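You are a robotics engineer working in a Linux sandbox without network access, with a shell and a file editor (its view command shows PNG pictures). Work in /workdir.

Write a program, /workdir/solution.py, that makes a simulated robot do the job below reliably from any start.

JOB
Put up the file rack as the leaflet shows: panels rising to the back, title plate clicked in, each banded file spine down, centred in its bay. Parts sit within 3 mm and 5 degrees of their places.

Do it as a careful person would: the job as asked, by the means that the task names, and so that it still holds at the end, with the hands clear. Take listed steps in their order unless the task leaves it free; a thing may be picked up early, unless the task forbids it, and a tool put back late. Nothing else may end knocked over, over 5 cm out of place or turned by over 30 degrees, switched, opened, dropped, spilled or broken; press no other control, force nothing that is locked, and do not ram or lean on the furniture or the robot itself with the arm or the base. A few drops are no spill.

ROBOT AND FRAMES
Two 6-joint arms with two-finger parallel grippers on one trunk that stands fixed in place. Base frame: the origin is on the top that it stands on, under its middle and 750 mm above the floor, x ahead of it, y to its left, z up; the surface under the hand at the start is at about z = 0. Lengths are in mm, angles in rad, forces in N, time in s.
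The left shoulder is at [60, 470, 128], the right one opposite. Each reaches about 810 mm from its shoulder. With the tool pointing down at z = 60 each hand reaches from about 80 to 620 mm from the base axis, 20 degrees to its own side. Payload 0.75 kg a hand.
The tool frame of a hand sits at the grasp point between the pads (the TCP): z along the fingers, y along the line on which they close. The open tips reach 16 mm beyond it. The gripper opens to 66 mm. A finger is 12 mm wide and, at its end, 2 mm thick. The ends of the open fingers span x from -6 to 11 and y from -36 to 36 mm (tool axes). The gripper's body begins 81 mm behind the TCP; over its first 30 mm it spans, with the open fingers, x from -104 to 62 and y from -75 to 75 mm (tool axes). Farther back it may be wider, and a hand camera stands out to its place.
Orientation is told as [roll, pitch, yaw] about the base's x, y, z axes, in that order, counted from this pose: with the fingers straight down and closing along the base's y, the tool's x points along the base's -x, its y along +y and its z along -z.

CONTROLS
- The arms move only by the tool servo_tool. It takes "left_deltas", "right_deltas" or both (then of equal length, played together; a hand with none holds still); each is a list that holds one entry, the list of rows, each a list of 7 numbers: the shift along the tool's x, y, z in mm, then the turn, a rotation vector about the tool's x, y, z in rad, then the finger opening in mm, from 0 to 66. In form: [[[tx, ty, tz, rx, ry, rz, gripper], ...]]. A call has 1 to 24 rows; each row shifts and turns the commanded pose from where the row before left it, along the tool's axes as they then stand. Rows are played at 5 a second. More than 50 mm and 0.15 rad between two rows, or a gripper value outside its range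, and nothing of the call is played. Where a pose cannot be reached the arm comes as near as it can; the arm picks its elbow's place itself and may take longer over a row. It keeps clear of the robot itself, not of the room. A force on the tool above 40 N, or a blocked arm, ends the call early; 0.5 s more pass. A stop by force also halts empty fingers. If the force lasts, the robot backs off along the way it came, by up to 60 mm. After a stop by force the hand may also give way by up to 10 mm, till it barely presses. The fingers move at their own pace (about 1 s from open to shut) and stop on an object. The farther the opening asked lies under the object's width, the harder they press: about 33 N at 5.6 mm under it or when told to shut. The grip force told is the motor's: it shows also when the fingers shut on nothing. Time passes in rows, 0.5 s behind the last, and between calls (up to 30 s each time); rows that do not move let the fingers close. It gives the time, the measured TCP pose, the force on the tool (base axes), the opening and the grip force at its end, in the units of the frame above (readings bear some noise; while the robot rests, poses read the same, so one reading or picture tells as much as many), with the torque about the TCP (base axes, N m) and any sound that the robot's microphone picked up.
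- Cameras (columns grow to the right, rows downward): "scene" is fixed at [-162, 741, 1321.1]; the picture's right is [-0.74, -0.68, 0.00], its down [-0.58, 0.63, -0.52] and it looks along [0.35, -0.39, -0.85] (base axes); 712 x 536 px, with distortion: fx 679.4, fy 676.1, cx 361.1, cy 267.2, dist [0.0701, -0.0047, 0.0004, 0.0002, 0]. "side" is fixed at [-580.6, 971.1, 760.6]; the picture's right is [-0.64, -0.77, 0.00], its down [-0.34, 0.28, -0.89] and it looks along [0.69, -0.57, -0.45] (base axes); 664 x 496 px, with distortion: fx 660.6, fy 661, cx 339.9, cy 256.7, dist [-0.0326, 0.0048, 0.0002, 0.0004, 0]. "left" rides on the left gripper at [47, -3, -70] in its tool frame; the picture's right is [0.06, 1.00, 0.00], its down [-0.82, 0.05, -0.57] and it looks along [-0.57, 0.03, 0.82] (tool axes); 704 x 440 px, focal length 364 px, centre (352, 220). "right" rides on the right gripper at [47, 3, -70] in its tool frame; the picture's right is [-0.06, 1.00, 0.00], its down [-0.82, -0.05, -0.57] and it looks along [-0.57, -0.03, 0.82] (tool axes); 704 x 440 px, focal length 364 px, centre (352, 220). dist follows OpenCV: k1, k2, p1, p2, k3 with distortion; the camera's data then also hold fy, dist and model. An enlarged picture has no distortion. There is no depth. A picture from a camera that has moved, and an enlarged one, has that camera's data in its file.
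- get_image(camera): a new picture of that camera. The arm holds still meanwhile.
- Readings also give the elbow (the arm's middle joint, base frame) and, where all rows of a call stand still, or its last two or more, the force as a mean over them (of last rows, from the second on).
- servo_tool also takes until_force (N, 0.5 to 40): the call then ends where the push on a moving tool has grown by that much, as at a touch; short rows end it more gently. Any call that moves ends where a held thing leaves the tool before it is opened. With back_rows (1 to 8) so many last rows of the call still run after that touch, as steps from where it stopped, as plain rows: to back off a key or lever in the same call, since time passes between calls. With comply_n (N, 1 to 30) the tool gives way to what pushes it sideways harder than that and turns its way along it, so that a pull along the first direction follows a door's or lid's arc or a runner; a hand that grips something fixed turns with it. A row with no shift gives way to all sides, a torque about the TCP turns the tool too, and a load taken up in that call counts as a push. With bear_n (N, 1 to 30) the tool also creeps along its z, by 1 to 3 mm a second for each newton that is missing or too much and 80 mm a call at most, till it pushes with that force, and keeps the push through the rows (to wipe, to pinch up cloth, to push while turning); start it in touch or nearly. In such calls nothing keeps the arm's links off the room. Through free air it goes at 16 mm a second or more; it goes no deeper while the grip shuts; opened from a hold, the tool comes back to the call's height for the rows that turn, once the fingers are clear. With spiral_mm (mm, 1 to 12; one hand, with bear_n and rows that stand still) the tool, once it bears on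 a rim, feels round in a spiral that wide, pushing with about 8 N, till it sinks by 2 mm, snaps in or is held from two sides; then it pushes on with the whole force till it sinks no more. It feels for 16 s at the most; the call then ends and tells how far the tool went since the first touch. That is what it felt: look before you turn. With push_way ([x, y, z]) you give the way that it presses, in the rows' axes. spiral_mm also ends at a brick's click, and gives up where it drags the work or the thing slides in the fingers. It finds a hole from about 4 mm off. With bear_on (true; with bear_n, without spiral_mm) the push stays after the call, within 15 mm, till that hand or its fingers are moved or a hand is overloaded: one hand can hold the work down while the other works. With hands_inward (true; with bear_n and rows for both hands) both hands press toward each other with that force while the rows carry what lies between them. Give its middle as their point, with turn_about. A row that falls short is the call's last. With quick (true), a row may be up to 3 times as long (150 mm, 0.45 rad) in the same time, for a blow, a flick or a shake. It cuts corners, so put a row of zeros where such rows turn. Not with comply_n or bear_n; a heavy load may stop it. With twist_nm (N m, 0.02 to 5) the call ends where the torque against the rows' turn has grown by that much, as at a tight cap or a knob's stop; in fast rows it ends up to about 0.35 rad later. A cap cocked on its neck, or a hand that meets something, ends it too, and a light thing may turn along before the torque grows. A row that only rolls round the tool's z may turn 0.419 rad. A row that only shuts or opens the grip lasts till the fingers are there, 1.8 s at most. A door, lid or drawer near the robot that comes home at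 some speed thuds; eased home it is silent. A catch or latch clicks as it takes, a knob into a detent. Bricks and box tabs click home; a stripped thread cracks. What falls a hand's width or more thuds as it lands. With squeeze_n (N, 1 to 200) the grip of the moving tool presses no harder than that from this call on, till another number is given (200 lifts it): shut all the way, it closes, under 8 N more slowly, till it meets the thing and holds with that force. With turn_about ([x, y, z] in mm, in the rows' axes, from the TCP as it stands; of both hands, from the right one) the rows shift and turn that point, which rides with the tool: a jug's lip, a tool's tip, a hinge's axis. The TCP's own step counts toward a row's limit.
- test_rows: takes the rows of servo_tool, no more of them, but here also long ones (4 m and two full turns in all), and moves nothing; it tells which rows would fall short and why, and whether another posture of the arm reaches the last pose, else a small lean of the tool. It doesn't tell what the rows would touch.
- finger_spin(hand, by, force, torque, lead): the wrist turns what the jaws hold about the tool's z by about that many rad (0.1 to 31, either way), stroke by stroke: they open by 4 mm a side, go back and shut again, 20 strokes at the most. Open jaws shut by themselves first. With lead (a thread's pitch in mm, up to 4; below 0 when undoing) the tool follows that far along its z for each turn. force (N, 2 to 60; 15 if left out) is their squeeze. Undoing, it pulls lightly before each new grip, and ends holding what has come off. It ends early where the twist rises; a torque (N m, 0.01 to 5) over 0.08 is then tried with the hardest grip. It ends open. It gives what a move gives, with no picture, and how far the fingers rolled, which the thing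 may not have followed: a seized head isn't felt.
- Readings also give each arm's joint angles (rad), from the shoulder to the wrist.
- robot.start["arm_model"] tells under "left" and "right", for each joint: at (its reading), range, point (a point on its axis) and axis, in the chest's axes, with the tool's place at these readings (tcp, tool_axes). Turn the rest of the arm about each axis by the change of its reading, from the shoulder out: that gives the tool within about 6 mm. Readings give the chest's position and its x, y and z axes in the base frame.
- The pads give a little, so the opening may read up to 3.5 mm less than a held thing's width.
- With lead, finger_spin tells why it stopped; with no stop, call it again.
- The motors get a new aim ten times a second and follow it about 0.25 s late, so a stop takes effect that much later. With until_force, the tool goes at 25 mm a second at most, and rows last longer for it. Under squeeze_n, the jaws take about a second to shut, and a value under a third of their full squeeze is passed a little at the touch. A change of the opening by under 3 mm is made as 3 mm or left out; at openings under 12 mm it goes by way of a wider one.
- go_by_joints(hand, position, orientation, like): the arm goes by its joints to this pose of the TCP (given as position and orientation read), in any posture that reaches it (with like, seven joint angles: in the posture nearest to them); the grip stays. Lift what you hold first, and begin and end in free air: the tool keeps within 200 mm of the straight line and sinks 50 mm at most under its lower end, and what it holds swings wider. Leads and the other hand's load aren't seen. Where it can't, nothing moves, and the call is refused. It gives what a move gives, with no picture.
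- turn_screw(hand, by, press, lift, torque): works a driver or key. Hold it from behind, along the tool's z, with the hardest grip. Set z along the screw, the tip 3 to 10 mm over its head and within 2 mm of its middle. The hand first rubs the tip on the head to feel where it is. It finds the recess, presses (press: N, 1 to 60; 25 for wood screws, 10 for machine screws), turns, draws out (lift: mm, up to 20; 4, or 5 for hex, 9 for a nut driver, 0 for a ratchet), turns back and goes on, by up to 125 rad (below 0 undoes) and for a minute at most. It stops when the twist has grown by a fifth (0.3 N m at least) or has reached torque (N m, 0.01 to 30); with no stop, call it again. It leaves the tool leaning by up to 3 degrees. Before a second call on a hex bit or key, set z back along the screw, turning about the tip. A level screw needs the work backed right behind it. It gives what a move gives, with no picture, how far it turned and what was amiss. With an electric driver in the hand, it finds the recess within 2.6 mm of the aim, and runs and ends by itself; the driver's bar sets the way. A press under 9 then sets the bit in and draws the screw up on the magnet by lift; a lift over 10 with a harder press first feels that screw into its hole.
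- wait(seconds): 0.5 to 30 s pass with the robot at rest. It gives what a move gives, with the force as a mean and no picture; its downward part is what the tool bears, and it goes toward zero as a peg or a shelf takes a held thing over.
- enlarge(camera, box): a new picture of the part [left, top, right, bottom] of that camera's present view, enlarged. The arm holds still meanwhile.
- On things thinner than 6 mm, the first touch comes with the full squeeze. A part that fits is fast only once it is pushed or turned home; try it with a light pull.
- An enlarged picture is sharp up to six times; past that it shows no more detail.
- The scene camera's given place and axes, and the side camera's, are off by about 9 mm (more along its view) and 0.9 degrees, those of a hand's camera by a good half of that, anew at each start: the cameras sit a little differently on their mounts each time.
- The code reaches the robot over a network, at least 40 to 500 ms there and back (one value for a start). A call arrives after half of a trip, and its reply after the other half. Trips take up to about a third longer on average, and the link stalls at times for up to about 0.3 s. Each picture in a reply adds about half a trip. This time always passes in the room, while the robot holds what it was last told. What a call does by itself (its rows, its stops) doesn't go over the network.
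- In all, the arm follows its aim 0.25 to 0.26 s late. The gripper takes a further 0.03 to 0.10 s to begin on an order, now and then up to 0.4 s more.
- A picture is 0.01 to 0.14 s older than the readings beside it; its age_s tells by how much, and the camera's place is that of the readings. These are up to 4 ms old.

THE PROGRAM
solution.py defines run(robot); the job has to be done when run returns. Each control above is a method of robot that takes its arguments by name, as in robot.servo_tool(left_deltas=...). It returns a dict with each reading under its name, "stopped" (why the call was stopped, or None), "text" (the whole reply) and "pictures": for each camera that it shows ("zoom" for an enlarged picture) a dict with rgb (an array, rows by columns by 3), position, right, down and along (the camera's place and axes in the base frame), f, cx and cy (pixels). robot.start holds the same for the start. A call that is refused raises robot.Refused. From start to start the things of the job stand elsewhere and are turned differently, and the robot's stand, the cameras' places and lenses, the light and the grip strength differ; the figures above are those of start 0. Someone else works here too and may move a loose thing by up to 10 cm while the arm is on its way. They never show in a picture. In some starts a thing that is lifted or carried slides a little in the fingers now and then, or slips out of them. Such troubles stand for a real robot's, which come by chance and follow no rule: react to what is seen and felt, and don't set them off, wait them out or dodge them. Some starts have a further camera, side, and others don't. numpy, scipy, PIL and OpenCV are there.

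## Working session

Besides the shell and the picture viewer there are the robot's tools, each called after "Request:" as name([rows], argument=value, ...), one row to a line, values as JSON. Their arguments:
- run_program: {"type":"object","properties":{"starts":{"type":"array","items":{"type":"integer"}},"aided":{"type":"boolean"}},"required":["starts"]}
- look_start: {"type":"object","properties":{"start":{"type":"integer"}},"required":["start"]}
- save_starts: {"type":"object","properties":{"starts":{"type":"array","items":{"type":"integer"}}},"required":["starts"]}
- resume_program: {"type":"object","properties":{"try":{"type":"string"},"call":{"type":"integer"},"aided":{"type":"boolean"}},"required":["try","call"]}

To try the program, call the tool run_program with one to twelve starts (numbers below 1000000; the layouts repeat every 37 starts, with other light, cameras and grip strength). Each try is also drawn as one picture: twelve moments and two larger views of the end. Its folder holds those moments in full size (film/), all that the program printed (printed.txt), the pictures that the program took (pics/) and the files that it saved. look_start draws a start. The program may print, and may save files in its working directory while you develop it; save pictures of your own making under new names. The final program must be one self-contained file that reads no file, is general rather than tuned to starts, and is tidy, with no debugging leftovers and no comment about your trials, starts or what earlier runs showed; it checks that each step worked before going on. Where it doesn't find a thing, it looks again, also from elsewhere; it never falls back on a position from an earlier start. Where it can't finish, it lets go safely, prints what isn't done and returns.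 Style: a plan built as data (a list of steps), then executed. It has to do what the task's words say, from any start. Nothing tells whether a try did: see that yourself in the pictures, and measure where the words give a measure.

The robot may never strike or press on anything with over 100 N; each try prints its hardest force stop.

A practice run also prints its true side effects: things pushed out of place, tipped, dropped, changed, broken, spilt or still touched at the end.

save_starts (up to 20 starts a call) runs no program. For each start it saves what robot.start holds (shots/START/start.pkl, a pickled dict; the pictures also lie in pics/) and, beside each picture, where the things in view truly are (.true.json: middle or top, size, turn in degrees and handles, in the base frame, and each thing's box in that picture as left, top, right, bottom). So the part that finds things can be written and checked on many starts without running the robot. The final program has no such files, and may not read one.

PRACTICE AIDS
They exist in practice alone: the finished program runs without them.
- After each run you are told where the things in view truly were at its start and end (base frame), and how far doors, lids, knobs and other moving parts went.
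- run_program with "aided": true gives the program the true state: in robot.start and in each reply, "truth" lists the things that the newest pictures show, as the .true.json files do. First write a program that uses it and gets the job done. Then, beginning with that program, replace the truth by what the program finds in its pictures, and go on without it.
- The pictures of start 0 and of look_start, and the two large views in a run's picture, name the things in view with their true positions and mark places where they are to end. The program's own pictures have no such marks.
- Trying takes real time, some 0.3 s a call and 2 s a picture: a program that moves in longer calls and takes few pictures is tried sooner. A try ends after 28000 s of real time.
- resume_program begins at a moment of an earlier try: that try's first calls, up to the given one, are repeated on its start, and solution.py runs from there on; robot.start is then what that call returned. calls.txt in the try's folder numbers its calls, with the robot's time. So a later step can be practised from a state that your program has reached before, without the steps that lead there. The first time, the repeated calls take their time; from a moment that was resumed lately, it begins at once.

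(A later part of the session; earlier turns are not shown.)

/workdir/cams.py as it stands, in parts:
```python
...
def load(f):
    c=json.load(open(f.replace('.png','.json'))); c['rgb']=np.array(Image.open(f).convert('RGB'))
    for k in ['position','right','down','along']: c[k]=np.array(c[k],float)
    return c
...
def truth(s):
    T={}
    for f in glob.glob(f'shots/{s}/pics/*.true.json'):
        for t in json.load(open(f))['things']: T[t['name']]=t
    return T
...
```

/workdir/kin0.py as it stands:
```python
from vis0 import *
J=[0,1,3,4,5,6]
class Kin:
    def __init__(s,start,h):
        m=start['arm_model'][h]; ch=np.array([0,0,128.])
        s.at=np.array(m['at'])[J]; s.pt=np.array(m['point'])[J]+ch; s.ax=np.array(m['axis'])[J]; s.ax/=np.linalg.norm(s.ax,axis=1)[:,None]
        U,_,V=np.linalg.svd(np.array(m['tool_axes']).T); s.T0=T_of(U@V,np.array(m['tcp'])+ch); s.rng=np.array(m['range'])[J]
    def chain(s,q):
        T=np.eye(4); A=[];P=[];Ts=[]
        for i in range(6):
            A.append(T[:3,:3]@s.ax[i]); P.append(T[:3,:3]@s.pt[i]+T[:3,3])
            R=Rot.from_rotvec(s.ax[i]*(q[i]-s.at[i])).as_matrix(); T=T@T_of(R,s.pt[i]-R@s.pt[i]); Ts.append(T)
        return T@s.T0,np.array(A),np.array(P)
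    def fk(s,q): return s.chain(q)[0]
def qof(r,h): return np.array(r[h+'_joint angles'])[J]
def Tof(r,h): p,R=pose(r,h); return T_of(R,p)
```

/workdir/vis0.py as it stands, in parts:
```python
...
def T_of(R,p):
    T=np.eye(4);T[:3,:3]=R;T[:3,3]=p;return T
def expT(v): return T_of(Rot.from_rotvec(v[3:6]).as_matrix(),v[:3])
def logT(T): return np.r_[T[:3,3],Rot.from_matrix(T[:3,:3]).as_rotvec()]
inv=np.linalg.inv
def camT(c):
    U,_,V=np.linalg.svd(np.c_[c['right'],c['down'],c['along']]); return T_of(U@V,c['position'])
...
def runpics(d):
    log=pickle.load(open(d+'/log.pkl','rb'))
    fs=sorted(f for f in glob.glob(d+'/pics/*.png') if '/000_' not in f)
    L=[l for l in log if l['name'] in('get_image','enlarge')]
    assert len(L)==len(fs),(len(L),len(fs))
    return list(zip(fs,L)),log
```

View /workdir/m.png

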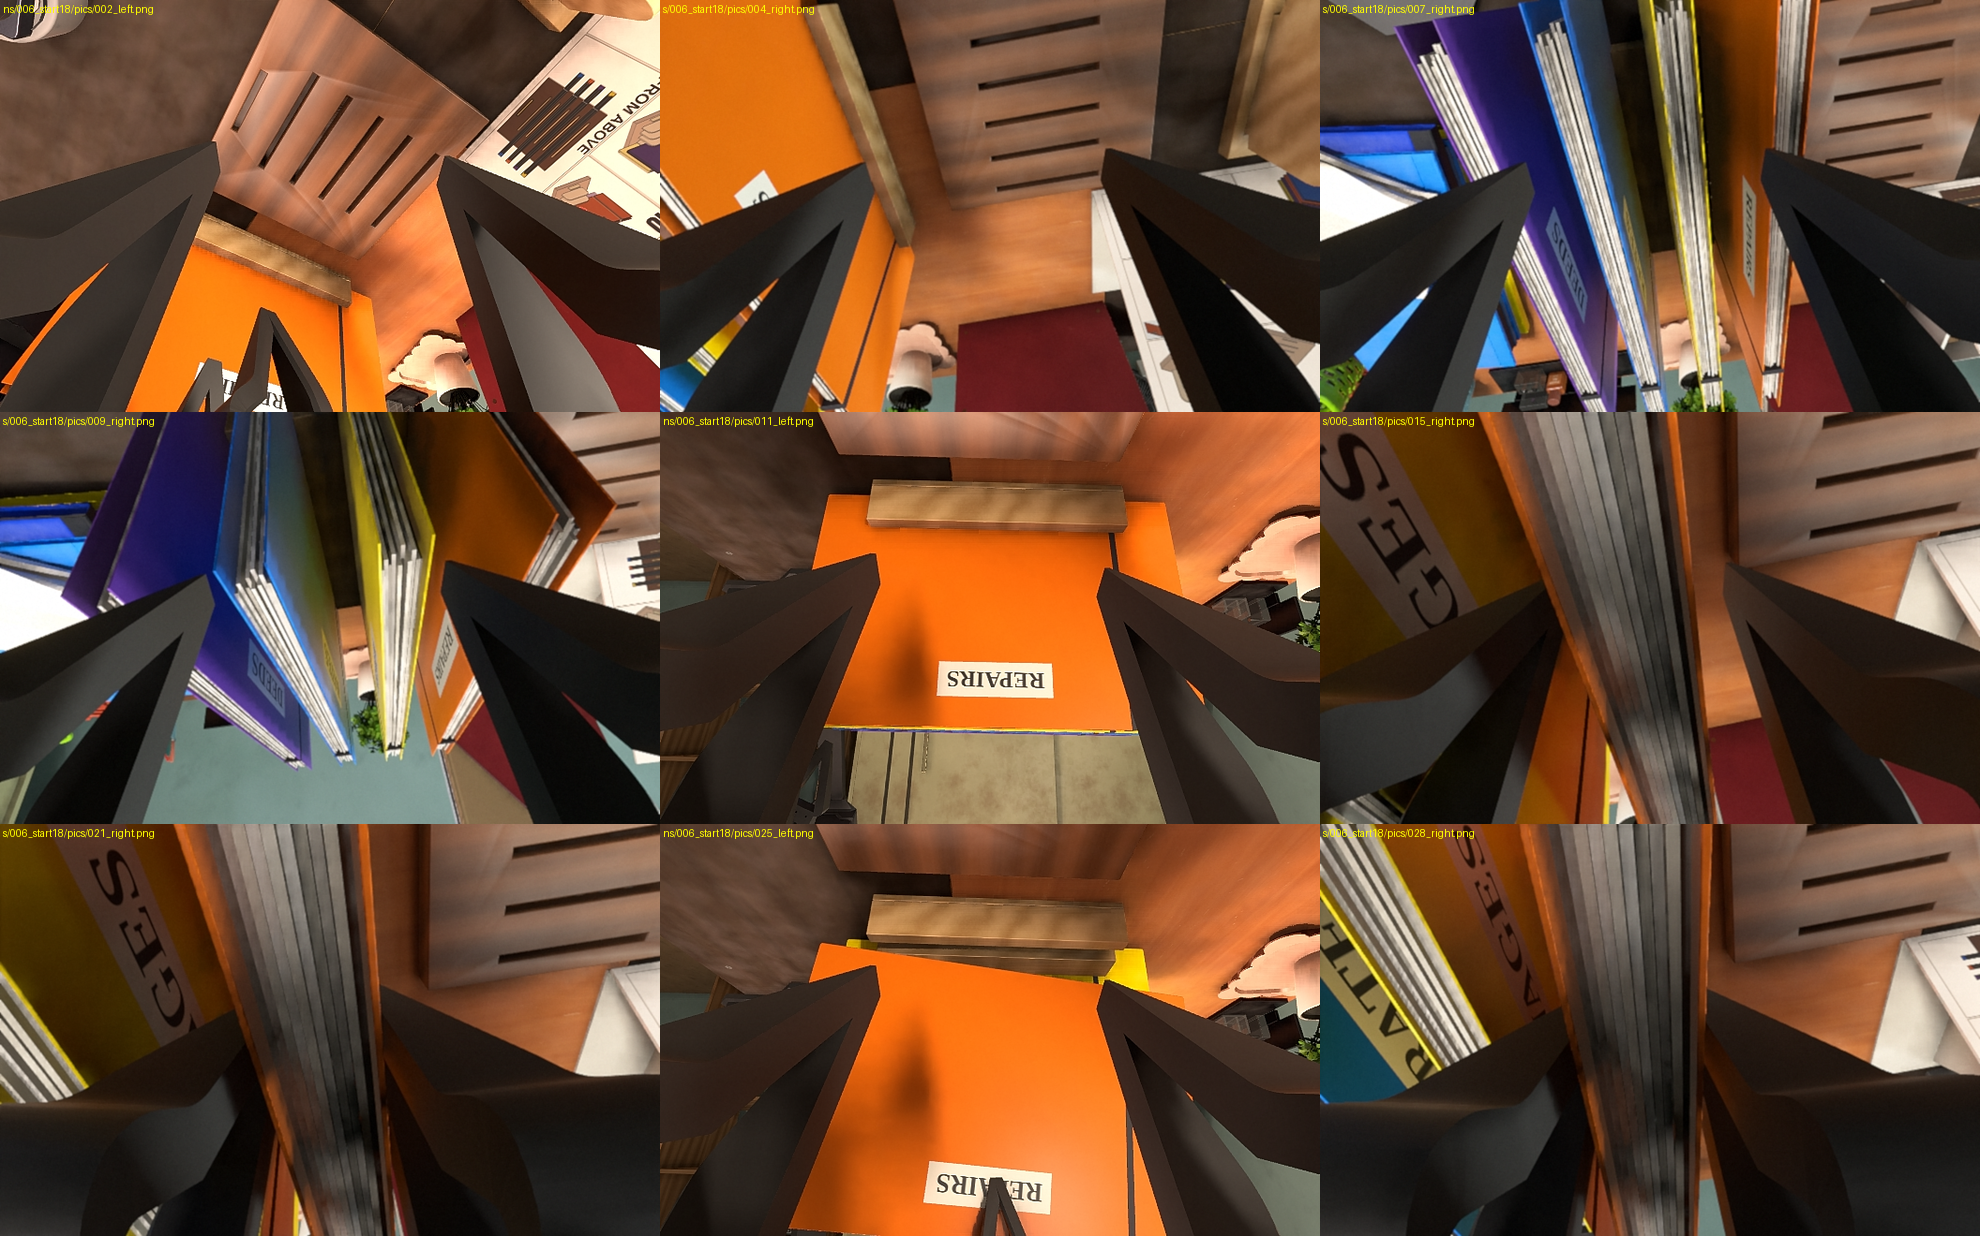

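```bash
cd /workdir; cat > t.py <<'E'
from kin0 import *
np.set_printoptions(precision=4,suppress=True,linewidth=200)
for h in ('left','right'):
    Ms=[];Z=[]
    for s in STARTS:
        st=pickle.load(open(f'shots/{s}/start.pkl','rb')); Ms.append(inv(Tof(st,h))@camT(st['pictures'][h]))
        K=Kin(st,h); T,A,P=K.chain(np.zeros(6)); Z.append(np.r_[P[1],P[2]-P[1],P[4]-P[2],T[:3,3]-P[4]])
    Ms=np.array(Ms); print(h,Ms.mean(0)[:3],Ms.std(0)[:3],np.mean(Z,0),np.std(Z,0),sep='\n')
log=pickle.load(open('runs/007_start2/log.pkl','rb'))
Q=np.array([qof(l['r'],'left') for l in log[9:50]])
for j in range(3): print(np.unique(Q[:,j]))
print(st['arm_model']['left']['at'],st['left_joint angles'])
print([pickle.load(open(f'shots/{s}/start.pkl','rb'))['arm_model']['right']['at'][1] for s in (0,1,2,3,4,5,8,10,12,13)])
print([pickle.load(open(f'shots/{s}/start.pkl','rb'))['right_joint angles'][1] for s in (0,1,2,3,4,5,8,10,12,13)])
E
python3 t.py
```

```text
left
[[  0.0597  -0.8167  -0.5739  47.4098]
 [  0.9982   0.0489   0.0343  -2.8435]
 [  0.0001  -0.5749   0.8182 -70.7816]]
[[0.0012 0.0006 0.0008 0.7953]
 [0.0001 0.0011 0.001  0.6868]
 [0.0009 0.0009 0.0006 0.1973]]
[ 60.     470.     128.      59.5618   0.0043 300.0288  -0.005    0.0089 299.9916  -0.0787  -0.0114 199.7432]
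[0.     0.     0.     0.035  0.029  0.0302 0.0464 0.0415 0.0416 0.0488 0.0452 0.048 ]
right
[[ -0.0601  -0.8168  -0.5738  47.3768]
 [  0.9982  -0.0491  -0.0345   2.9556]
 [  0.      -0.5749   0.8182 -69.5258]]
[[0.0011 0.0006 0.0008 0.6608]
 [0.0001 0.0011 0.0009 0.8608]
 [0.0009 0.0008 0.0006 0.1967]]
[  60.     -470.      128.       59.5526   -0.0059  300.0316    0.0038    0.0038  300.001    -0.0652    0.005   199.7339]
[0.     0.     0.     0.031  0.0337 0.0238 0.0349 0.0417 0.0447 0.0527 0.0475 0.0474]
[0.688 0.689 0.691 0.693 0.695 0.696 0.698 0.7   0.703]
[0.211 0.215 0.216 0.218 0.232 0.234 0.236 0.239 0.244 0.246 0.25  0.251 0.253 0.255 0.257 0.258]
[1.497 1.499 1.503 1.504 1.51  1.545 1.546 1.55  1.552 1.555 1.557 1.562 1.566 1.567 1.569 1.573 1.574 1.576 1.578]
[0.87092, 0.10385, 0.0, 1.32732, 0.00035, 1.72194, 0.869] [0.871, 0.105, 0.0, 1.328, 0.0, 1.723, 0.869]
[-0.33493, -0.33632, -0.33545, -0.33563, -0.33563, -0.33615, -0.33528, -0.3351, -0.33528, -0.3358]
[-0.335, -0.337, -0.335, -0.335, -0.335, -0.337, -0.335, -0.335, -0.335, -0.335]
```

```bash
cd /workdir; cat > t.py <<'E'
from kin0 import *
np.set_printoptions(precision=2,suppress=True,linewidth=200)
for run,h in (('runs/005_start2','left'),('runs/006_start18','right')):
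  pics,log=runpics(run); M0=None
  for f,l in pics[:26]:
    if l['args']['camera']!=h: continue
    c=load(f); M=inv(Tof(l['state'],h))@camT(c); M0=M if M0 is None else M0
    print(f[-12:],M[:3,3],logT(M@inv(M0))[3:]*1000,l['state'][h+'_finger_gap'],end='\n')
for s in (0,1,2,3,4,5,8,10):
    st=pickle.load(open(f'shots/{s}/start.pkl','rb')); print(st['right_position'],st['arm_model']['right']['tcp'],st['pictures']['right']['position'],st['pictures']['right']['along'].round(4).tolist(),st['right_orientation'])
E
python3 t.py
```

```text
002_left.png [ 46.75  -3.05 -69.66] [0. 0. 0.] 65.9
003_zoom.png [ 46.85  -3.35 -69.69] [-0.47 -0.81  0.59] 65.9
004_zoom.png [ 46.85  -3.45 -69.69] [-0.52 -0.84  0.76] 65.9
005_zoom.png [ 46.94  -3.45 -69.73] [-0.53 -0.84  0.85] 65.9
007_left.png [ 46.7   -1.54 -71.03] [ 2.14  8.49 -2.99] 65.9
008_zoom.png [ 46.7   -1.34 -71.03] [ 2.15  9.09 -3.1 ] 65.9
011_left.png [ 47.22  -2.58 -69.36] [ 0.56  1.22 -3.94] 65.9
012_zoom.png [ 47.32  -2.68 -69.16] [ 0.56  0.49 -4.34] 65.9
015_left.png [ 46.45  -3.62 -70.92] [-0.21  4.8   0.7 ] 65.9
018_left.png [ 46.21  -2.43 -70.53] [ 0.91  5.62 -1.57] 65.9
020_left.png [ 46.88  -2.41 -69.2 ] [-0.51  0.86 -1.54] 65.9
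021_zoom.png [ 47.06  -2.51 -69.07] [-0.56  0.41 -1.33] 65.9
023_left.png [ 47.7   -2.59 -70.31] [ 1.34 -2.98  1.63] 65.9
024_zoom.png [ 48.04  -2.2  -70.05] [-0.56 -5.55  5.19] 65.9
026_left.png [ 45.69  -2.68 -71.3 ] [ 1.62  6.02 -2.95] 65.9
029_left.png [ 47.59  -1.46 -71.21] [-0.56  3.44  0.98] 65.9
031_left.png [ 47.64  -1.79 -70.54] [-0.44  3.95  2.63] 65.9
034_left.png [ 47.81  -1.3  -70.8 ] [ 1.39 -0.45 -2.79] 65.9
036_left.png [ 48.73  -2.51 -70.38] [ 1.22 -0.65 -1.9 ] 65.9
038_left.png [ 47.83  -2.9  -70.24] [-0.06  3.98 -0.78] 65.9
040_left.png [ 46.76  -1.73 -70.8 ] [-0.32  8.64  0.51] 65.9
043_left.png [ 46.54  -2.68 -70.8 ] [ 1.03  4.31 -2.96] 65.9
045_left.png [ 47.16  -3.93 -70.93] [ 4.57  4.38 -3.83] 65.9
047_left.png [ 47.21  -3.99 -71.39] [ 0.61  6.8  -0.4 ] 65.9
050_left.png [ 47.33  -4.61 -71.05] [ 0.07  4.79 -1.12] 65.9
052_left.png [ 46.99  -3.49 -70.31] [ 2.49  0.4  -0.16] 65.9
04_right.png [ 46.7    0.84 -72.55] [ 0.  0. -0.] 66.0
07_right.png [ 46.8    0.65 -69.1 ] [14.94  7.63  1.03] 66.0
09_right.png [ 47.34   1.91 -68.49] [11.34  3.69 -2.55] 66.0
15_right.png [ 46.69   1.38 -69.37] [11.67  4.69 -0.42] 44.4
21_right.png [ 46.87   1.96 -69.33] [14.01  6.07 -0.07] 18.6
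28_right.png [ 46.54   1.81 -68.98] [13.82  6.74  0.44] 17.7
35_right.png [ 46.94   1.35 -68.78] [13.42  5.88  0.66] 44.9
39_right.png [ 47.14   1.6  -68.83] [11.85  6.35 -0.65] 43.7
45_right.png [ 46.93   1.8  -69.4 ] [13.27  7.51 -0.  ] 0.0
52_right.png [ 46.96   1.89 -69.1 ] [12.71  6.85  0.17] 0.0
59_right.png [ 47.93   1.64 -67.85] [13.57  6.63 -1.72] 45.5
63_right.png [ 47.29   1.35 -68.46] [12.07  6.78 -0.65] 45.5
69_right.png [ 46.98   1.6  -69.22] [14.57  7.32  1.19] 0.0
76_right.png [ 47.1    1.6  -69.02] [12.93  7.87  0.05] 0.0
83_right.png [ 47.87   1.83 -68.15] [14.89  8.21 -1.19] 44.6
87_right.png [ 47.25   1.93 -68.29] [14.6   6.95  0.4 ] 44.6
93_right.png [ 46.94   1.67 -69.42] [13.04  7.63  0.01] 0.0
00_right.png [ 46.99   1.56 -69.1 ] [13.27  7.82 -0.85] 0.0
07_right.png [ 48.27   1.66 -67.98] [13.17  7.49 -1.36] 45.5
11_right.png [ 47.48   1.55 -68.34] [10.89  6.96 -0.05] 45.3
[300.7, -470.2, 326.2] [300.7, -470.1, 198.2] [ 253.1 -467.6  395.8] [0.5672, -0.0372, -0.8227] [-0.002, 0.007, -0.003]
[300.4, -470.1, 326.5] [300.3, -470.1, 198.5] [ 253.1 -468.1  396.4] [0.5683, -0.0356, -0.8221] [0.002, 0.007, -0.004]
[300.6, -469.9, 326.3] [300.5, -469.9, 198.1] [ 254.3 -467.9  396. ] [0.5682, -0.0334, -0.8223] [0.0, 0.007, 0.003]
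[300.7, -470.4, 326.0] [300.5, -470.3, 198.0] [ 252.6 -467.1  396. ] [0.5674, -0.0333, -0.8227] [-0.002, 0.007, 0.002]
[300.5, -470.0, 326.4] [300.4, -470.1, 198.3] [ 253.9 -466.3  396. ] [0.569, -0.0361, -0.8215] [-0.002, 0.007, -0.002]
[300.2, -469.8, 326.1] [300.3, -469.8, 198.3] [ 253.6 -465.7  396.2] [0.5678, -0.0356, -0.8224] [0.0, 0.007, -0.002]
[300.5, -470.0, 326.4] [300.6, -470.1, 198.3] [ 252.9 -466.4  396.3] [0.5671, -0.0354, -0.8229] [0.002, 0.007, -0.003]
[300.4, -470.0, 326.0] [300.5, -470.1, 197.9] [ 254.1 -466.5  395.8] [0.5673, -0.0356, -0.8228] [-0.002, 0.009, 0.0]
```

```bash
cd /workdir; cat > t.py <<'E'
from kin0 import *
np.set_printoptions(precision=2,suppress=True,linewidth=200)
D=pickle.load(open('d2.pkl','rb')); st=pickle.load(open('shots/2/start.pkl','rb')); K=Kin(st,'left')
D=[d for i,d in enumerate(D) if i!=7]
M0=inv(Tof(st,'left'))@camT(st['pictures']['left'])
for mode in ['cam','tcp']:
    def f(v):
        o=[]
        for (T,l,Tc) in D:
            r=l['state']; q=qof(r,'left')
            Tt=K.fk(q+v[6:12])@inv(K.fk(q))@(Tc if mode=='cam' else Tof(r,'left')@M0)@expT(v[:6]); 
            C=T_of(np.eye(3),[320,210,28]); e=logT(inv(C)@Tt@inv(T)@C); o.append(np.r_[e[:3],e[3:]*100])
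        return np.r_[np.ravel(o),v[6:11]*3,v[11]*300]
    r=least_squares(f,np.zeros(12)); res=r.fun[:-6].reshape(-1,6)/[1,1,1,1.745,1.745,1.745]
    print(mode,res.std(0),'\n mount',r.x[:3],np.degrees(r.x[3:6]),'\n',np.degrees(r.x[6:]))
E
python3 t.py
```

```text
cam [0.3  0.37 0.39 0.16 0.15 0.05] 
 mount [5.95 5.94 5.97] [-0.23 -0.17  0.18] 
 [-0.34 -0.54  0.99  1.31 -1.2   0.  ]
tcp [0.42 0.55 0.5  0.21 0.22 0.12] 
 mount [5.58 4.63 6.08] [-0.22 -0.21  0.19] 
 [-0.42 -0.53  0.85  1.23 -1.09  0.  ]
```

```bash
mkdir -p /workdir/src; cd /workdir; cat > src/a_geom.py <<'E'
from dataclasses import dataclass

import cv2
import numpy as np
from numpy.linalg import norm
from scipy.ndimage import gaussian_filter1d
from scipy.optimize import least_squares, minimize
from scipy.spatial.transform import Rotation

DEG = np.pi / 180


# ---------------------------------------------------------------- rigid poses

def shift(x=0.0, y=0.0, z=0.0):
    T = np.eye(4)
    T[:3, 3] = x, y, z
    return T


def turn(axis, angle):
    """A turn about the axis "x", "y" or "z"."""
    i, j = {"x": (1, 2), "y": (2, 0), "z": (0, 1)}[axis]
    T = np.eye(4)
    T[i, i] = T[j, j] = np.cos(angle)
    T[j, i] = np.sin(angle)
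    T[i, j] = -T[j, i]
    return T


def to_pose(v):
    """The pose for a shift v[:3] and a rotation vector v[3:]."""
    T = shift(*v[:3])
    T[:3, :3] = cv2.Rodrigues(np.array(v[3:6], float))[0]
    return T


def to_vector(T):
    return np.r_[T[:3, 3], Rotation.from_matrix(T[:3, :3]).as_rotvec()]


def inv(T):
    U = np.eye(4)
    U[:3, :3] = T[:3, :3].T
    U[:3, 3] = -T[:3, :3].T @ T[:3, 3]
    return U


def apply(T, points):
    return np.asarray(points, float) @ T[:3, :3].T + T[:3, 3]


def blend(A, B, s):
    """The pose at the fraction s of the straight way from A to B."""
    return A @ to_pose(s * to_vector(inv(A) @ B))


def flat_pose(x, y, yaw):
    return shift(x, y) @ turn("z", yaw)


def yaw_of(T):
    return np.arctan2(T[1, 0], T[0, 0])


DOWN = np.diag([-1.0, 1.0, -1.0, 1.0])


def tool_pose(position, yaw=0.0, pitch=0.0):
    """Fingers down, turned by yaw; a positive pitch makes the camera look more steeply down."""
    return shift(*position) @ turn("z", yaw) @ turn("y", pitch) @ DOWN


class Trouble(Exception):
    """A step did not work."""

E
cat > src/b_arm.py <<'E'

# ---------------------------------------------------------------- the arms

class Arm:
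    """One arm: its kinematics, its reading errors and moves that allow for joint friction.

    Joint angles are counted so that both arms look alike. True angles are the
    read ones plus `offset`; all poses given to or by this class are true ones.
    """

    UPPER, CRANK, FORE, HAND = 300.0, 59.55, 300.0, 199.7
    LOW = np.array([-3.0, -1.78, 0.3, -3.0, 0.12, -3.0])
    HIGH = np.array([3.0, 1.19, 3.05, 3.0, 2.16, 3.0])
    FRICTION = np.array([4.0, 17.0, 13.0, 7.0, 8.0, 5.0]) * 1e-3

    def __init__(self, robot, side):
        start = robot.start
        self.robot, self.side = robot, side
        self.shoulder = np.add(start["arm_model"][side]["point"][1], start["chest position"])
        self.offset = np.zeros(6)
        self.read(start)
        self.aim = self.fk(self.angles)
        self.opening = float(np.clip(self.gap, 0, 66))
        self.told_mount = inv(self.aim) @ camera_pose(start["pictures"][side])
        self.mount = self.told_mount
        self.lead = np.array([-self.FRICTION, self.FRICTION])

    def frames(self, q):
        """Poses of the elbow, the wrist and the tool."""
        elbow = (shift(*self.shoulder) @ turn("z", q[0]) @ turn("y", q[1])
                 @ shift(self.CRANK, 0, self.UPPER) @ turn("y", q[2]))
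        wrist = elbow @ shift(z=self.FORE) @ turn("z", q[3]) @ turn("y", q[4]) @ turn("z", q[5])
        return elbow, wrist, wrist @ shift(z=self.HAND)

    def fk(self, q):
        return self.frames(q)[2]

    def ik(self, T):
        """Joint angles for a tool pose. Beyond reach the elbow's angle falls below its limit."""
        w = T[:3, 3] - self.HAND * T[:3, 2] - self.shoulder
        upper, crank = np.hypot(self.UPPER, self.CRANK), np.arctan2(self.CRANK, self.UPPER)
        cosine = (w @ w - upper ** 2 - self.FORE ** 2) / (2 * upper * self.FORE)
        bend = np.arccos(np.clip(cosine, -1, 1))
        q0 = np.arctan2(w[1], w[0])
        q1 = (np.arctan2(np.hypot(w[0], w[1]), w[2]) - crank
              - np.arctan2(self.FORE * np.sin(bend), upper + self.FORE * np.cos(bend)))
        q2 = bend + crank
        R = (turn("z", q0) @ turn("y", q1 + q2))[:3, :3].T @ T[:3, :3]
        return np.array([q0, q1, q2 - max(0.0, cosine - 1), np.arctan2(R[1, 2], R[0, 2]),
                         np.arccos(np.clip(R[2, 2], -1, 1)), np.arctan2(R[2, 1], -R[2, 0])])

    def slack(self, T):
        """How far each joint stays inside its range at a pose (negative: outside)."""
        q = self.ik(T) - self.offset
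        return np.minimum(q - self.LOW, self.HIGH - q)

    def reaches(self, T, margin=0.04):
        return self.slack(T).min() > margin

    def read(self, reply):
        self.reply = reply
        T = shift(*reply[self.side + "_position"])
        T[:3, :3] = Rotation.from_euler("xyz", reply[self.side + "_orientation"]).as_matrix() @ DOWN[:3, :3]
        self.angles = self.ik(T)
        self.gap = reply[self.side + "_finger_gap"]
        self.force = np.array(reply[self.side + "_force"], float)

    @property
    def pose(self):
        return self.fk(self.angles + self.offset)

    def send(self, aims, **options):
        """Play commanded poses, one a row. False if the call ended early."""
        rows = []
        for aim in aims:
            rows.append([*map(float, to_vector(inv(self.aim) @ aim)), float(self.opening)])
            self.aim = aim
        reply = self.robot.servo_tool(**{self.side + "_deltas": [rows]}, **options)
        self.read(reply)
        if reply["stopped"] or "out of reach" in reply["text"]:
            self.aim = self.fk(self.angles)
            self.lead -= self.lead.mean(0)
            return False
        return True

    def drive(self, path, learn=True, **options):
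        """Go through read joint angles, each joint led by as much as its friction holds it back."""
        middle, band = self.lead.mean(0), np.diff(self.lead, axis=0)[0] / 2
        path = np.vstack([self.angles, path])
        ways = np.clip(np.diff(path, axis=0) / 4e-4, -1, 1)
        joints = [path[0] + middle + band * ways[0], *(path[1:] + middle + band * ways)]
        joints += [joints[-1], path[-1] + middle]
        aims = []
        for q in joints:
            last, aim = (aims[-1] if aims else self.aim), self.fk(q)
            step = to_vector(inv(last) @ aim)
            parts = int(max(norm(step[:3]) / 49, norm(step[3:]) / 0.148)) + 1
            aims += [blend(last, aim, (k + 1) / parts) for k in range(parts)]
        if not all(self.send(aims[k:k + 24], **options) for k in range(0, len(aims), 24)):
            return False
        if learn:
            short = np.clip(path[-1] - self.angles, -0.012, 0.012) * (abs(ways[-1]) > 0.9)
            self.lead += 0.7 * short * np.where([ways[-1] < 0, ways[-1] > 0], 1.0, 0.4)
        return True

    def follow(self, poses, pace=30.0, learn=True, **options):
        """Move the tool on straight lines through the poses, by about `pace` mm a row at most."""
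        poses = [self.pose, *poses]
        steps = [to_vector(inv(a) @ b) for a, b in zip(poses, poses[1:])]
        marks = np.cumsum([0] + [max(norm(s[:3]), 300 * norm(s[3:]), 1e-3) for s in steps])
        calls = int(marks[-1] / (15 * pace)) + 1
        rows = int(1.25 * marks[-1] / calls / pace) + 1
        eased = np.cumsum(np.minimum(np.minimum(np.arange(1, rows + 1), np.arange(rows, 0, -1)), 4.0))
        for call in range(calls):
            path = []
            for s in (call + eased / eased[-1]) / calls * marks[-1]:
                k = min(np.searchsorted(marks, s) - 1, len(steps) - 1)
                T = poses[k] @ to_pose(steps[k] * (s - marks[k]) / (marks[k + 1] - marks[k]))
                if not self.reaches(T, -0.025):
                    raise Trouble(f"the {self.side} arm cannot reach {np.round(T[:3, 3])}")
                path.append(self.ik(T) - self.offset)
            if not self.drive(path, learn, **options):
                raise Trouble(f"the {self.side} arm was stopped: {self.reply['stopped']}")

    def miss(self, T):
        """How far the tool is from a pose, in mm; a degree counts as 2 mm."""
        step = to_vector(inv(self.pose) @ T)
        return max(norm(step[:3]), 2 * norm(step[3:]) / DEG)

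    def go(self, *poses, pace=30.0, within=None):
        """Follow the poses, then close in on the last one until it is met within so many mm."""
        self.follow(poses, pace)
        for _ in range(5):
            if within is None or self.miss(poses[-1]) < within:
                break
            self.follow(poses[-1:], pace)

    def grip(self, opening, **options):
        self.opening = opening
        self.send([self.aim] * 2, **options)

E
cat > src/c_view.py <<'E'

# ---------------------------------------------------------------- pictures

def camera_pose(picture):
    U, _, V = np.linalg.svd(np.c_[picture["right"], picture["down"], picture["along"]])
    T = shift(*picture["position"])
    T[:3, :3] = U @ V
    return T


class View:
    """A picture without distortion, with the pose of its camera."""

    def __init__(self, picture, arm=None):
        self.rgb = np.asarray(picture["rgb"], np.float32)
        self.f, self.centre = picture["f"], np.array([picture["cx"], picture["cy"]]) - 0.5
        if "dist" in picture:
            K = np.array([[self.f, 0, self.centre[0]], [0, picture["fy"], self.centre[1]], [0, 0, 1]])
            self.rgb = cv2.undistort(self.rgb, K, np.array(picture["dist"]), None,
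                                     np.where(K == picture["fy"], self.f, K))
        self.size = np.array(self.rgb.shape[1::-1])
        self.arm, self.pose = arm, camera_pose(picture)
        if arm:
            self.angles, self.gap = arm.ik(self.pose @ inv(arm.told_mount)), arm.gap
            self.pose = self.modelled()

    def modelled(self):
        return self.arm.fk(self.angles + self.arm.offset) @ self.arm.mount

    def project(self, points):
        """Pixels of points that are given in the camera's frame."""
        return self.f * points[..., :2] / np.maximum(points[..., 2:], 1e-3) + self.centre

    def pixels(self, points):
        return self.project(apply(inv(self.pose), points))

    def inside(self, uv, border=3):
        return ((uv > border) & (uv < self.size - 1 - border)).all(-1)


def sample(image, uv, border=cv2.BORDER_REPLICATE):
    """Image values at a two-dimensional array of pixels."""
    uv = np.clip(uv, -1e4, 1e4).astype(np.float32)
    return cv2.remap(image, uv[..., 0], uv[..., 1], cv2.INTER_LINEAR, borderMode=border)


def edge(a, b, outward, sign=0, step=6.0):
    """Samples along an edge: point, direction, outward direction, and +1 if outside is brighter."""
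    a, b = np.array(a, float), np.array(b, float)
    count = max(3, int(norm(b - a) / step))
    points = a + (b - a) * ((np.arange(count) + 0.5) / count)[:, None]
    return np.c_[points, np.tile(np.r_[(b - a) / norm(b - a), outward, sign], (count, 1))]


def rectangle(x, y, z, half_x, half_y, sign=0, step=6.0, trim=1.5):
    return np.vstack(
        [edge((x + s * half_x, y - half_y + trim, z), (x + s * half_x, y + half_y - trim, z), (s, 0, 0), sign, step)
         for s in (-1, 1)]
        + [edge((x - half_x + trim, y + s * half_y, z), (x + half_x - trim, y + s * half_y, z), (0, s, 0), sign, step)
           for s in (-1, 1)])


def moved(T, edges):
    return np.c_[apply(T, edges[:, :3]), edges[:, 3:6] @ T[:3, :3].T, edges[:, 6:9] @ T[:3, :3].T, edges[:, 9]]


def find_edges(view, edges, reach, accept=None, image=None):
    """Search across each edge sample (camera frame) for the edge in the picture.

    Gives the pixels found, the normals there and which samples count. `accept`
    may judge the colours just inside and outside of what was found.
    """
    uv = view.project(edges[:, :3])
    along = view.project(edges[:, :3] + 0.1 * edges[:, 3:6]) - uv
    along /= norm(along, axis=1, keepdims=True) + 1e-9
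    normal = np.c_[-along[:, 1], along[:, 0]]
    normal *= np.sign(((view.project(edges[:, :3] + 0.1 * edges[:, 6:9]) - uv) * normal).sum(1, keepdims=True))
    s = np.arange(-reach - 3, reach + 3.01, 0.5)
    line = uv[:, None] + normal[:, None] * s[:, None]
    profile = np.mean([sample(view.rgb if image is None else image, line + k * along[:, None])
                       for k in (-2, -1, 0, 1, 2)], axis=0)
    slope = 2 * gaussian_filter1d(profile, 1.6, axis=1, order=1)
    sign = edges[:, 9:]
    strength = np.where(sign != 0, sign * slope.mean(2), norm(slope, axis=2) / 1.7)
    best = 6 + np.argmax((strength * np.exp(-0.5 * (s / reach) ** 2))[:, 6:-6], axis=1)
    i = np.arange(len(best))
    before, peak, after = strength[i, best - 1], strength[i, best], strength[i, best + 1]
    found = s[best] + 0.25 * np.clip((before - after) / np.minimum(before - 2 * peak + after, -1e-6), -3, 3)
    good = view.inside(uv) & (edges[:, 2] > 15) & (peak > 1.5) & (peak > 0.9 * np.maximum(before, after))
    if accept:
        good &= accept(edges, profile[i, best - 5], profile[i, best + 5])
    return uv + normal * found[:, None], normal, good

E
cat > src/x_dev.py <<'E'

# ---- development helpers
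import pickle
np.set_printoptions(precision=2,suppress=True,linewidth=200)
class Rec:
    def __init__(s,robot): s._r=robot; s.start=robot.start; s.Refused=robot.Refused; s.log=[]; s.truth={}; s._t(robot.start); s.n=0
    def _t(s,r):
        for t in r.get('truth',[]): s.truth[t['name']]=t
    def __getattr__(s,name):
        def f(**k):
            r=getattr(s._r,name)(**k); s._t(r); s.n+=1
            s.log.append(dict(n=s.n,name=name,args=k,r={a:b for a,b in r.items() if a!='pictures'}))
            ex=[l for l in r['text'].split('\n') if not l.startswith(('left_','right_','time','chest','left joints','right joints','taken','stops so far')) and 'f, cx' not in l]
            if ex and name!='test_rows': print('   #%d'%s.n,ex)
            return r
        return f
    def save(s): pickle.dump(s.log,open('log.pkl','wb'))
    def tr(s,*names):
        for n,t in s.truth.items():
            if any(n.startswith(x) for x in names): print('   TRUE',n,t['centre'],t.get('yaw'),t.get('tilt'),t.get('foot_top_z'))
    def T(s,name):
        t=[t for n,t in s.truth.items() if n.startswith(name)][0]; return flat_pose(*t['centre'][:2],(t['yaw']+90)*DEG)
def fmt(T):
    return '%s %s'%(T[:3,3].round(1),np.degrees(Rotation.from_matrix(T[:3,:3]@DOWN[:3,:3]).as_euler('xyz')).round(1))
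def fv(v): return '%s %s'%(np.round(v[:3],2),np.degrees(v[3:]).round(2))
E
cat > e1.py <<'E'
def run(robot):
    rb=Rec(robot); B=rb.T('slotted'); y=B[1,3]
    for side,sg in (('left',-1),('right',1)):
        a=Arm(rb,side); home=a.pose
        up=shift(z=max(0,300-home[2,3]))@home
        try:
            a.go(tool_pose([home[0,3]-20,home[1,3]-sg*40,300],0,-10*DEG))
            for k,(p,yaw,pitch) in enumerate([((250,y-sg*60,290),sg*30,0),((260,y-sg*30,200),sg*30,10),((330,y-sg*20,170),sg*90,0),((270,y,150),0,10),((300,y-sg*10,160),-sg*60,10),((250,y-sg*60,290),sg*30,0)]):
                T=tool_pose(p,yaw*DEG,pitch*DEG); a.go(T); e0=to_vector(inv(T)@a.pose); n=rb.n; a.go(T,within=.5)
                print(side,k,fv(e0),rb.n-n,fv(to_vector(inv(T)@a.pose)),(a.lead*1000).round(0).tolist())
                for g in ((66,40) if k%2==0 else (40,66)):
                    if a.opening!=g: a.grip(g)
                    rb.get_image(camera=side)
            a.go(tool_pose([250,-sg*330,330],0,0))
        except Trouble as t: print(t)
    rb.save()
E
cat src/[a-x]*.py e1.py > solution.py
```

```text
(no output)
```

Request:
run_program(starts=[18,14,11], aided=true)

```text
start 18: the program ran to its end; ended at 18 s after 13 calls; force stops 0; side effects: none; picture: runs/008_start18/film.png
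truly, at the start (base frame, mm): slotted rack base middle [320.0, 10.0, 14.0], turned -90.0 degrees; lowest rack panel middle [345.0, 286.0, 50.0], turned -90.0 degrees; low rack panel middle [345.0, 418.0, 60.0], turned -90.0 degrees; medium rack panel middle [345.0, 242.0, 70.0], turned -90.0 degrees; tall rack panel middle [345.0, 374.0, 80.0], turned -90.0 degrees; tallest rack panel middle [345.0, 336.0, 90.0], turned -90.0 degrees; blue banded file middle [338.0, -299.0, 126.0], turned -90.0 degrees; orange banded file middle [338.0, -191.0, 126.0], turned -90.0 degrees; purple banded file middle [338.0, -353.0, 126.0], turned -90.0 degrees; yellow banded file middle [338.0, -245.0, 126.0], turned -90.0 degrees; title plate middle [220.0, 330.0, 25.0], turned -90.0 degrees; panel holder middle [315.0, 330.0, 10.0], turned -90.0 degrees; file rack leaflet middle [554.0, 280.0, 133.0], turned -90.0 degrees; folder stand middle [338.0, -272.0, 25.0], turned -90.0 degrees; document envelope middle [694.0, -34.0, 186.0], turned -88.0 degrees; document envelope middle [718.0, -33.0, 181.0], turned -88.0 degrees
truly, at the end (base frame, mm): slotted rack base middle [320.0, 10.0, 14.0], turned -90.0 degrees; lowest rack panel middle [345.0, 286.0, 50.0], turned -90.0 degrees; low rack panel middle [345.0, 418.0, 60.0], turned -90.0 degrees; medium rack panel middle [345.0, 242.0, 70.0], turned -90.0 degrees; tall rack panel middle [345.0, 374.0, 80.0], turned -90.0 degrees; tallest rack panel middle [345.0, 336.0, 90.0], turned -90.0 degrees; blue banded file middle [338.0, -299.0, 126.0], turned -90.0 degrees; orange banded file middle [338.0, -191.0, 126.0], turned -90.0 degrees; purple banded file middle [338.0, -353.0, 126.0], turned -90.0 degrees; yellow banded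 file middle [338.0, -245.0, 126.0], turned -90.0 degrees; title plate middle [220.0, 330.0, 25.0], turned -90.0 degrees; folder stand middle [338.0, -272.0, 25.0], turned -90.0 degrees; panel holder middle [315.0, 330.0, 10.0], turned -90.0 degrees; file rack leaflet middle [554.0, 280.0, 133.0], turned -90.0 degrees; document envelope middle [694.0, -34.0, 186.0], turned -88.0 degrees; document envelope middle [718.0, -33.0, 181.0], turned -88.0 degrees
left 0 [-0.72 -0.85  2.  ] [-0.17  0.29  0.08] 6 [-0.76  0.09 -1.  ] [ 0.11 -0.23 -0.09] [[2.0, -30.0, -4.0, -9.0, -8.0, 1.0], [5.0, 7.0, 14.0, -2.0, 2.0, 7.0]]
   #12 ['left hand out of reach, approached as far as the arm can: row 4 (row 4: the arm would meet the other arm; short by 28.0 mm and 0.052 rad)']
the left arm was stopped: None
   #13 ['right hand out of reach, approached as far as the arm can: row 1 (row 1: the arm would meet the other arm; short by 4.0 mm and 0.017 rad)']
the right arm was stopped: None

start 14: the program ran to its end; ended at 16 s after 13 calls; force stops 0; side effects: none; picture: runs/008_start14/film.png
truly, at the start (base frame, mm): slotted rack base middle [320.0, 10.0, 14.0], turned -90.0 degrees; lowest rack panel middle [345.0, 286.0, 50.0], turned -90.0 degrees; low rack panel middle [345.0, 418.0, 60.0], turned -90.0 degrees; medium rack panel middle [345.0, 242.0, 70.0], turned -90.0 degrees; tall rack panel middle [345.0, 374.0, 80.0], turned -90.0 degrees; tallest rack panel middle [345.0, 336.0, 90.0], turned -90.0 degrees; blue banded file middle [374.0, -328.0, 126.0], turned -101.0 degrees; orange banded file middle [395.0, -222.0, 126.0], turned -101.0 degrees; purple banded file middle [363.0, -381.0, 126.0], turned -101.0 degrees; yellow banded file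 middle [384.0, -275.0, 126.0], turned -101.0 degrees; title plate middle [220.0, 330.0, 25.0], turned -90.0 degrees; panel holder middle [315.0, 330.0, 10.0], turned -90.0 degrees; file rack leaflet middle [554.0, 280.0, 133.0], turned -90.0 degrees; folder stand middle [379.0, -301.0, 25.0], turned -101.0 degrees; document envelope middle [694.0, -34.0, 186.0], turned -88.0 degrees; document envelope middle [718.0, -33.0, 181.0], turned -88.0 degrees
truly, at the end (base frame, mm): slotted rack base middle [320.0, 10.0, 14.0], turned -90.0 degrees; lowest rack panel middle [345.0, 286.0, 50.0], turned -90.0 degrees; low rack panel middle [345.0, 418.0, 60.0], turned -90.0 degrees; medium rack panel middle [345.0, 242.0, 70.0], turned -90.0 degrees; tall rack panel middle [345.0, 374.0, 80.0], turned -90.0 degrees; tallest rack panel middle [345.0, 336.0, 90.0], turned -90.0 degrees; blue banded file middle [374.0, -328.0, 126.0], turned -101.0 degrees; orange banded file middle [395.0, -222.0, 126.0], turned -101.0 degrees; purple banded file middle [363.0, -381.0, 126.0], turned -101.0 degrees; yellow banded file middle [384.0, -275.0, 126.0], turned -101.0 degrees; title plate middle [220.0, 330.0, 25.0], turned -90.0 degrees; folder stand middle [379.0, -301.0, 25.0], turned -101.0 degrees; panel holder middle [315.0, 330.0, 10.0], turned -90.0 degrees; file rack leaflet middle [554.0, 280.0, 133.0], turned -90.0 degrees; document envelope middle [694.0, -34.0, 186.0], turned -88.0 degrees; document envelope middle [718.0, -33.0, 181.0], turned -88.0 degrees
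left 0 [ 1.25 -3.03  1.1 ] [-0.    0.    0.19] 6 [-0.66 -1.35  2.8 ] [-0.06  0.4   0.2 ] [[2.0, -27.0, -3.0, -9.0, -4.0, -2.0], [6.0, 8.0, 7.0, 2.0, -0.0, 8.0]]
   #12 ['left hand out of reach, approached as far as the arm can: row 4 (row 4: the arm would meet the other arm; short by 27.0 mm and 0.052 rad)']
the left arm was stopped: None
   #13 ['right hand out of reach, approached as far as the arm can: row 1 (row 1: the arm would meet the other arm; short by 5.0 mm and 0.017 rad)']
the right arm was stopped: None

start 11: the program ran to its end; ended at 17 s after 13 calls; force stops 0; side effects: none; picture: runs/008_start11/film.png
truly, at the start (base frame, mm): slotted rack base middle [320.0, 10.0, 14.0], turned -90.0 degrees; lowest rack panel middle [345.0, 286.0, 50.0], turned -90.0 degrees; low rack panel middle [345.0, 418.0, 60.0], turned -90.0 degrees; medium rack panel middle [345.0, 242.0, 70.0], turned -90.0 degrees; tall rack panel middle [345.0, 374.0, 80.0], turned -90.0 degrees; tallest rack panel middle [345.0, 336.0, 90.0], turned -90.0 degrees; blue banded file middle [416.0, -311.0, 126.0], turned -71.0 degrees; orange banded file middle [381.0, -209.0, 126.0], turned -71.0 degrees; purple banded file middle [434.0, -362.0, 126.0], turned -71.0 degrees; yellow banded file middle [399.0, -260.0, 126.0], turned -71.0 degrees; title plate middle [220.0, 330.0, 25.0], turned -90.0 degrees; panel holder middle [315.0, 330.0, 10.0], turned -90.0 degrees; file rack leaflet middle [558.0, 298.0, 133.0], turned -89.0 degrees; folder stand middle [408.0, -286.0, 25.0], turned -71.0 degrees; document envelope middle [694.0, -34.0, 186.0], turned -88.0 degrees; document envelope middle [718.0, -33.0, 181.0], turned -88.0 degrees
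truly, at the end (base frame, mm): slotted rack base middle [320.0, 10.0, 14.0], turned -90.0 degrees; lowest rack panel middle [345.0, 286.0, 50.0], turned -90.0 degrees; low rack panel middle [345.0, 418.0, 60.0], turned -90.0 degrees; medium rack panel middle [345.0, 242.0, 70.0], turned -90.0 degrees; tall rack panel middle [345.0, 374.0, 80.0], turned -90.0 degrees; tallest rack panel middle [345.0, 336.0, 90.0], turned -90.0 degrees; blue banded file middle [416.0, -311.0, 126.0], turned -71.0 degrees; orange banded file middle [381.0, -209.0, 126.0], turned -71.0 degrees; purple banded file middle [434.0, -362.0, 126.0], turned -71.0 degrees; yellow banded file middle [399.0, -260.0, 126.0], turned -71.0 degrees; title plate middle [220.0, 330.0, 25.0], turned -90.0 degrees; folder stand middle [408.0, -286.0, 25.0], turned -71.0 degrees; panel holder middle [315.0, 330.0, 10.0], turned -90.0 degrees; document envelope middle [694.0, -34.0, 186.0], turned -88.0 degrees; file rack leaflet middle [558.0, 298.0, 133.0], turned -89.0 degrees; document envelope middle [718.0, -33.0, 181.0], turned -88.0 degrees
left 0 [-0.53 -1.31  1.6 ] [-0.46  0.29  0.08] 6 [-0.25  0.37  0.4 ] [-0.29  0.12 -0.21] [[-0.0, -32.0, 4.0, -11.0, -7.0, 0.0], [5.0, 2.0, 15.0, -1.0, -7.0, 6.0]]
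   #12 ['left hand out of reach, approached as far as the arm can: row 4 (row 4: the arm would meet the other arm; short by 26.0 mm and 0.052 rad)']
the left arm was stopped: None
   #13 ['right hand out of reach, approached as far as the arm can: row 1 (row 1: the arm would meet the other arm; short by 5.0 mm and 0.017 rad)']
the right arm was stopped: None
```

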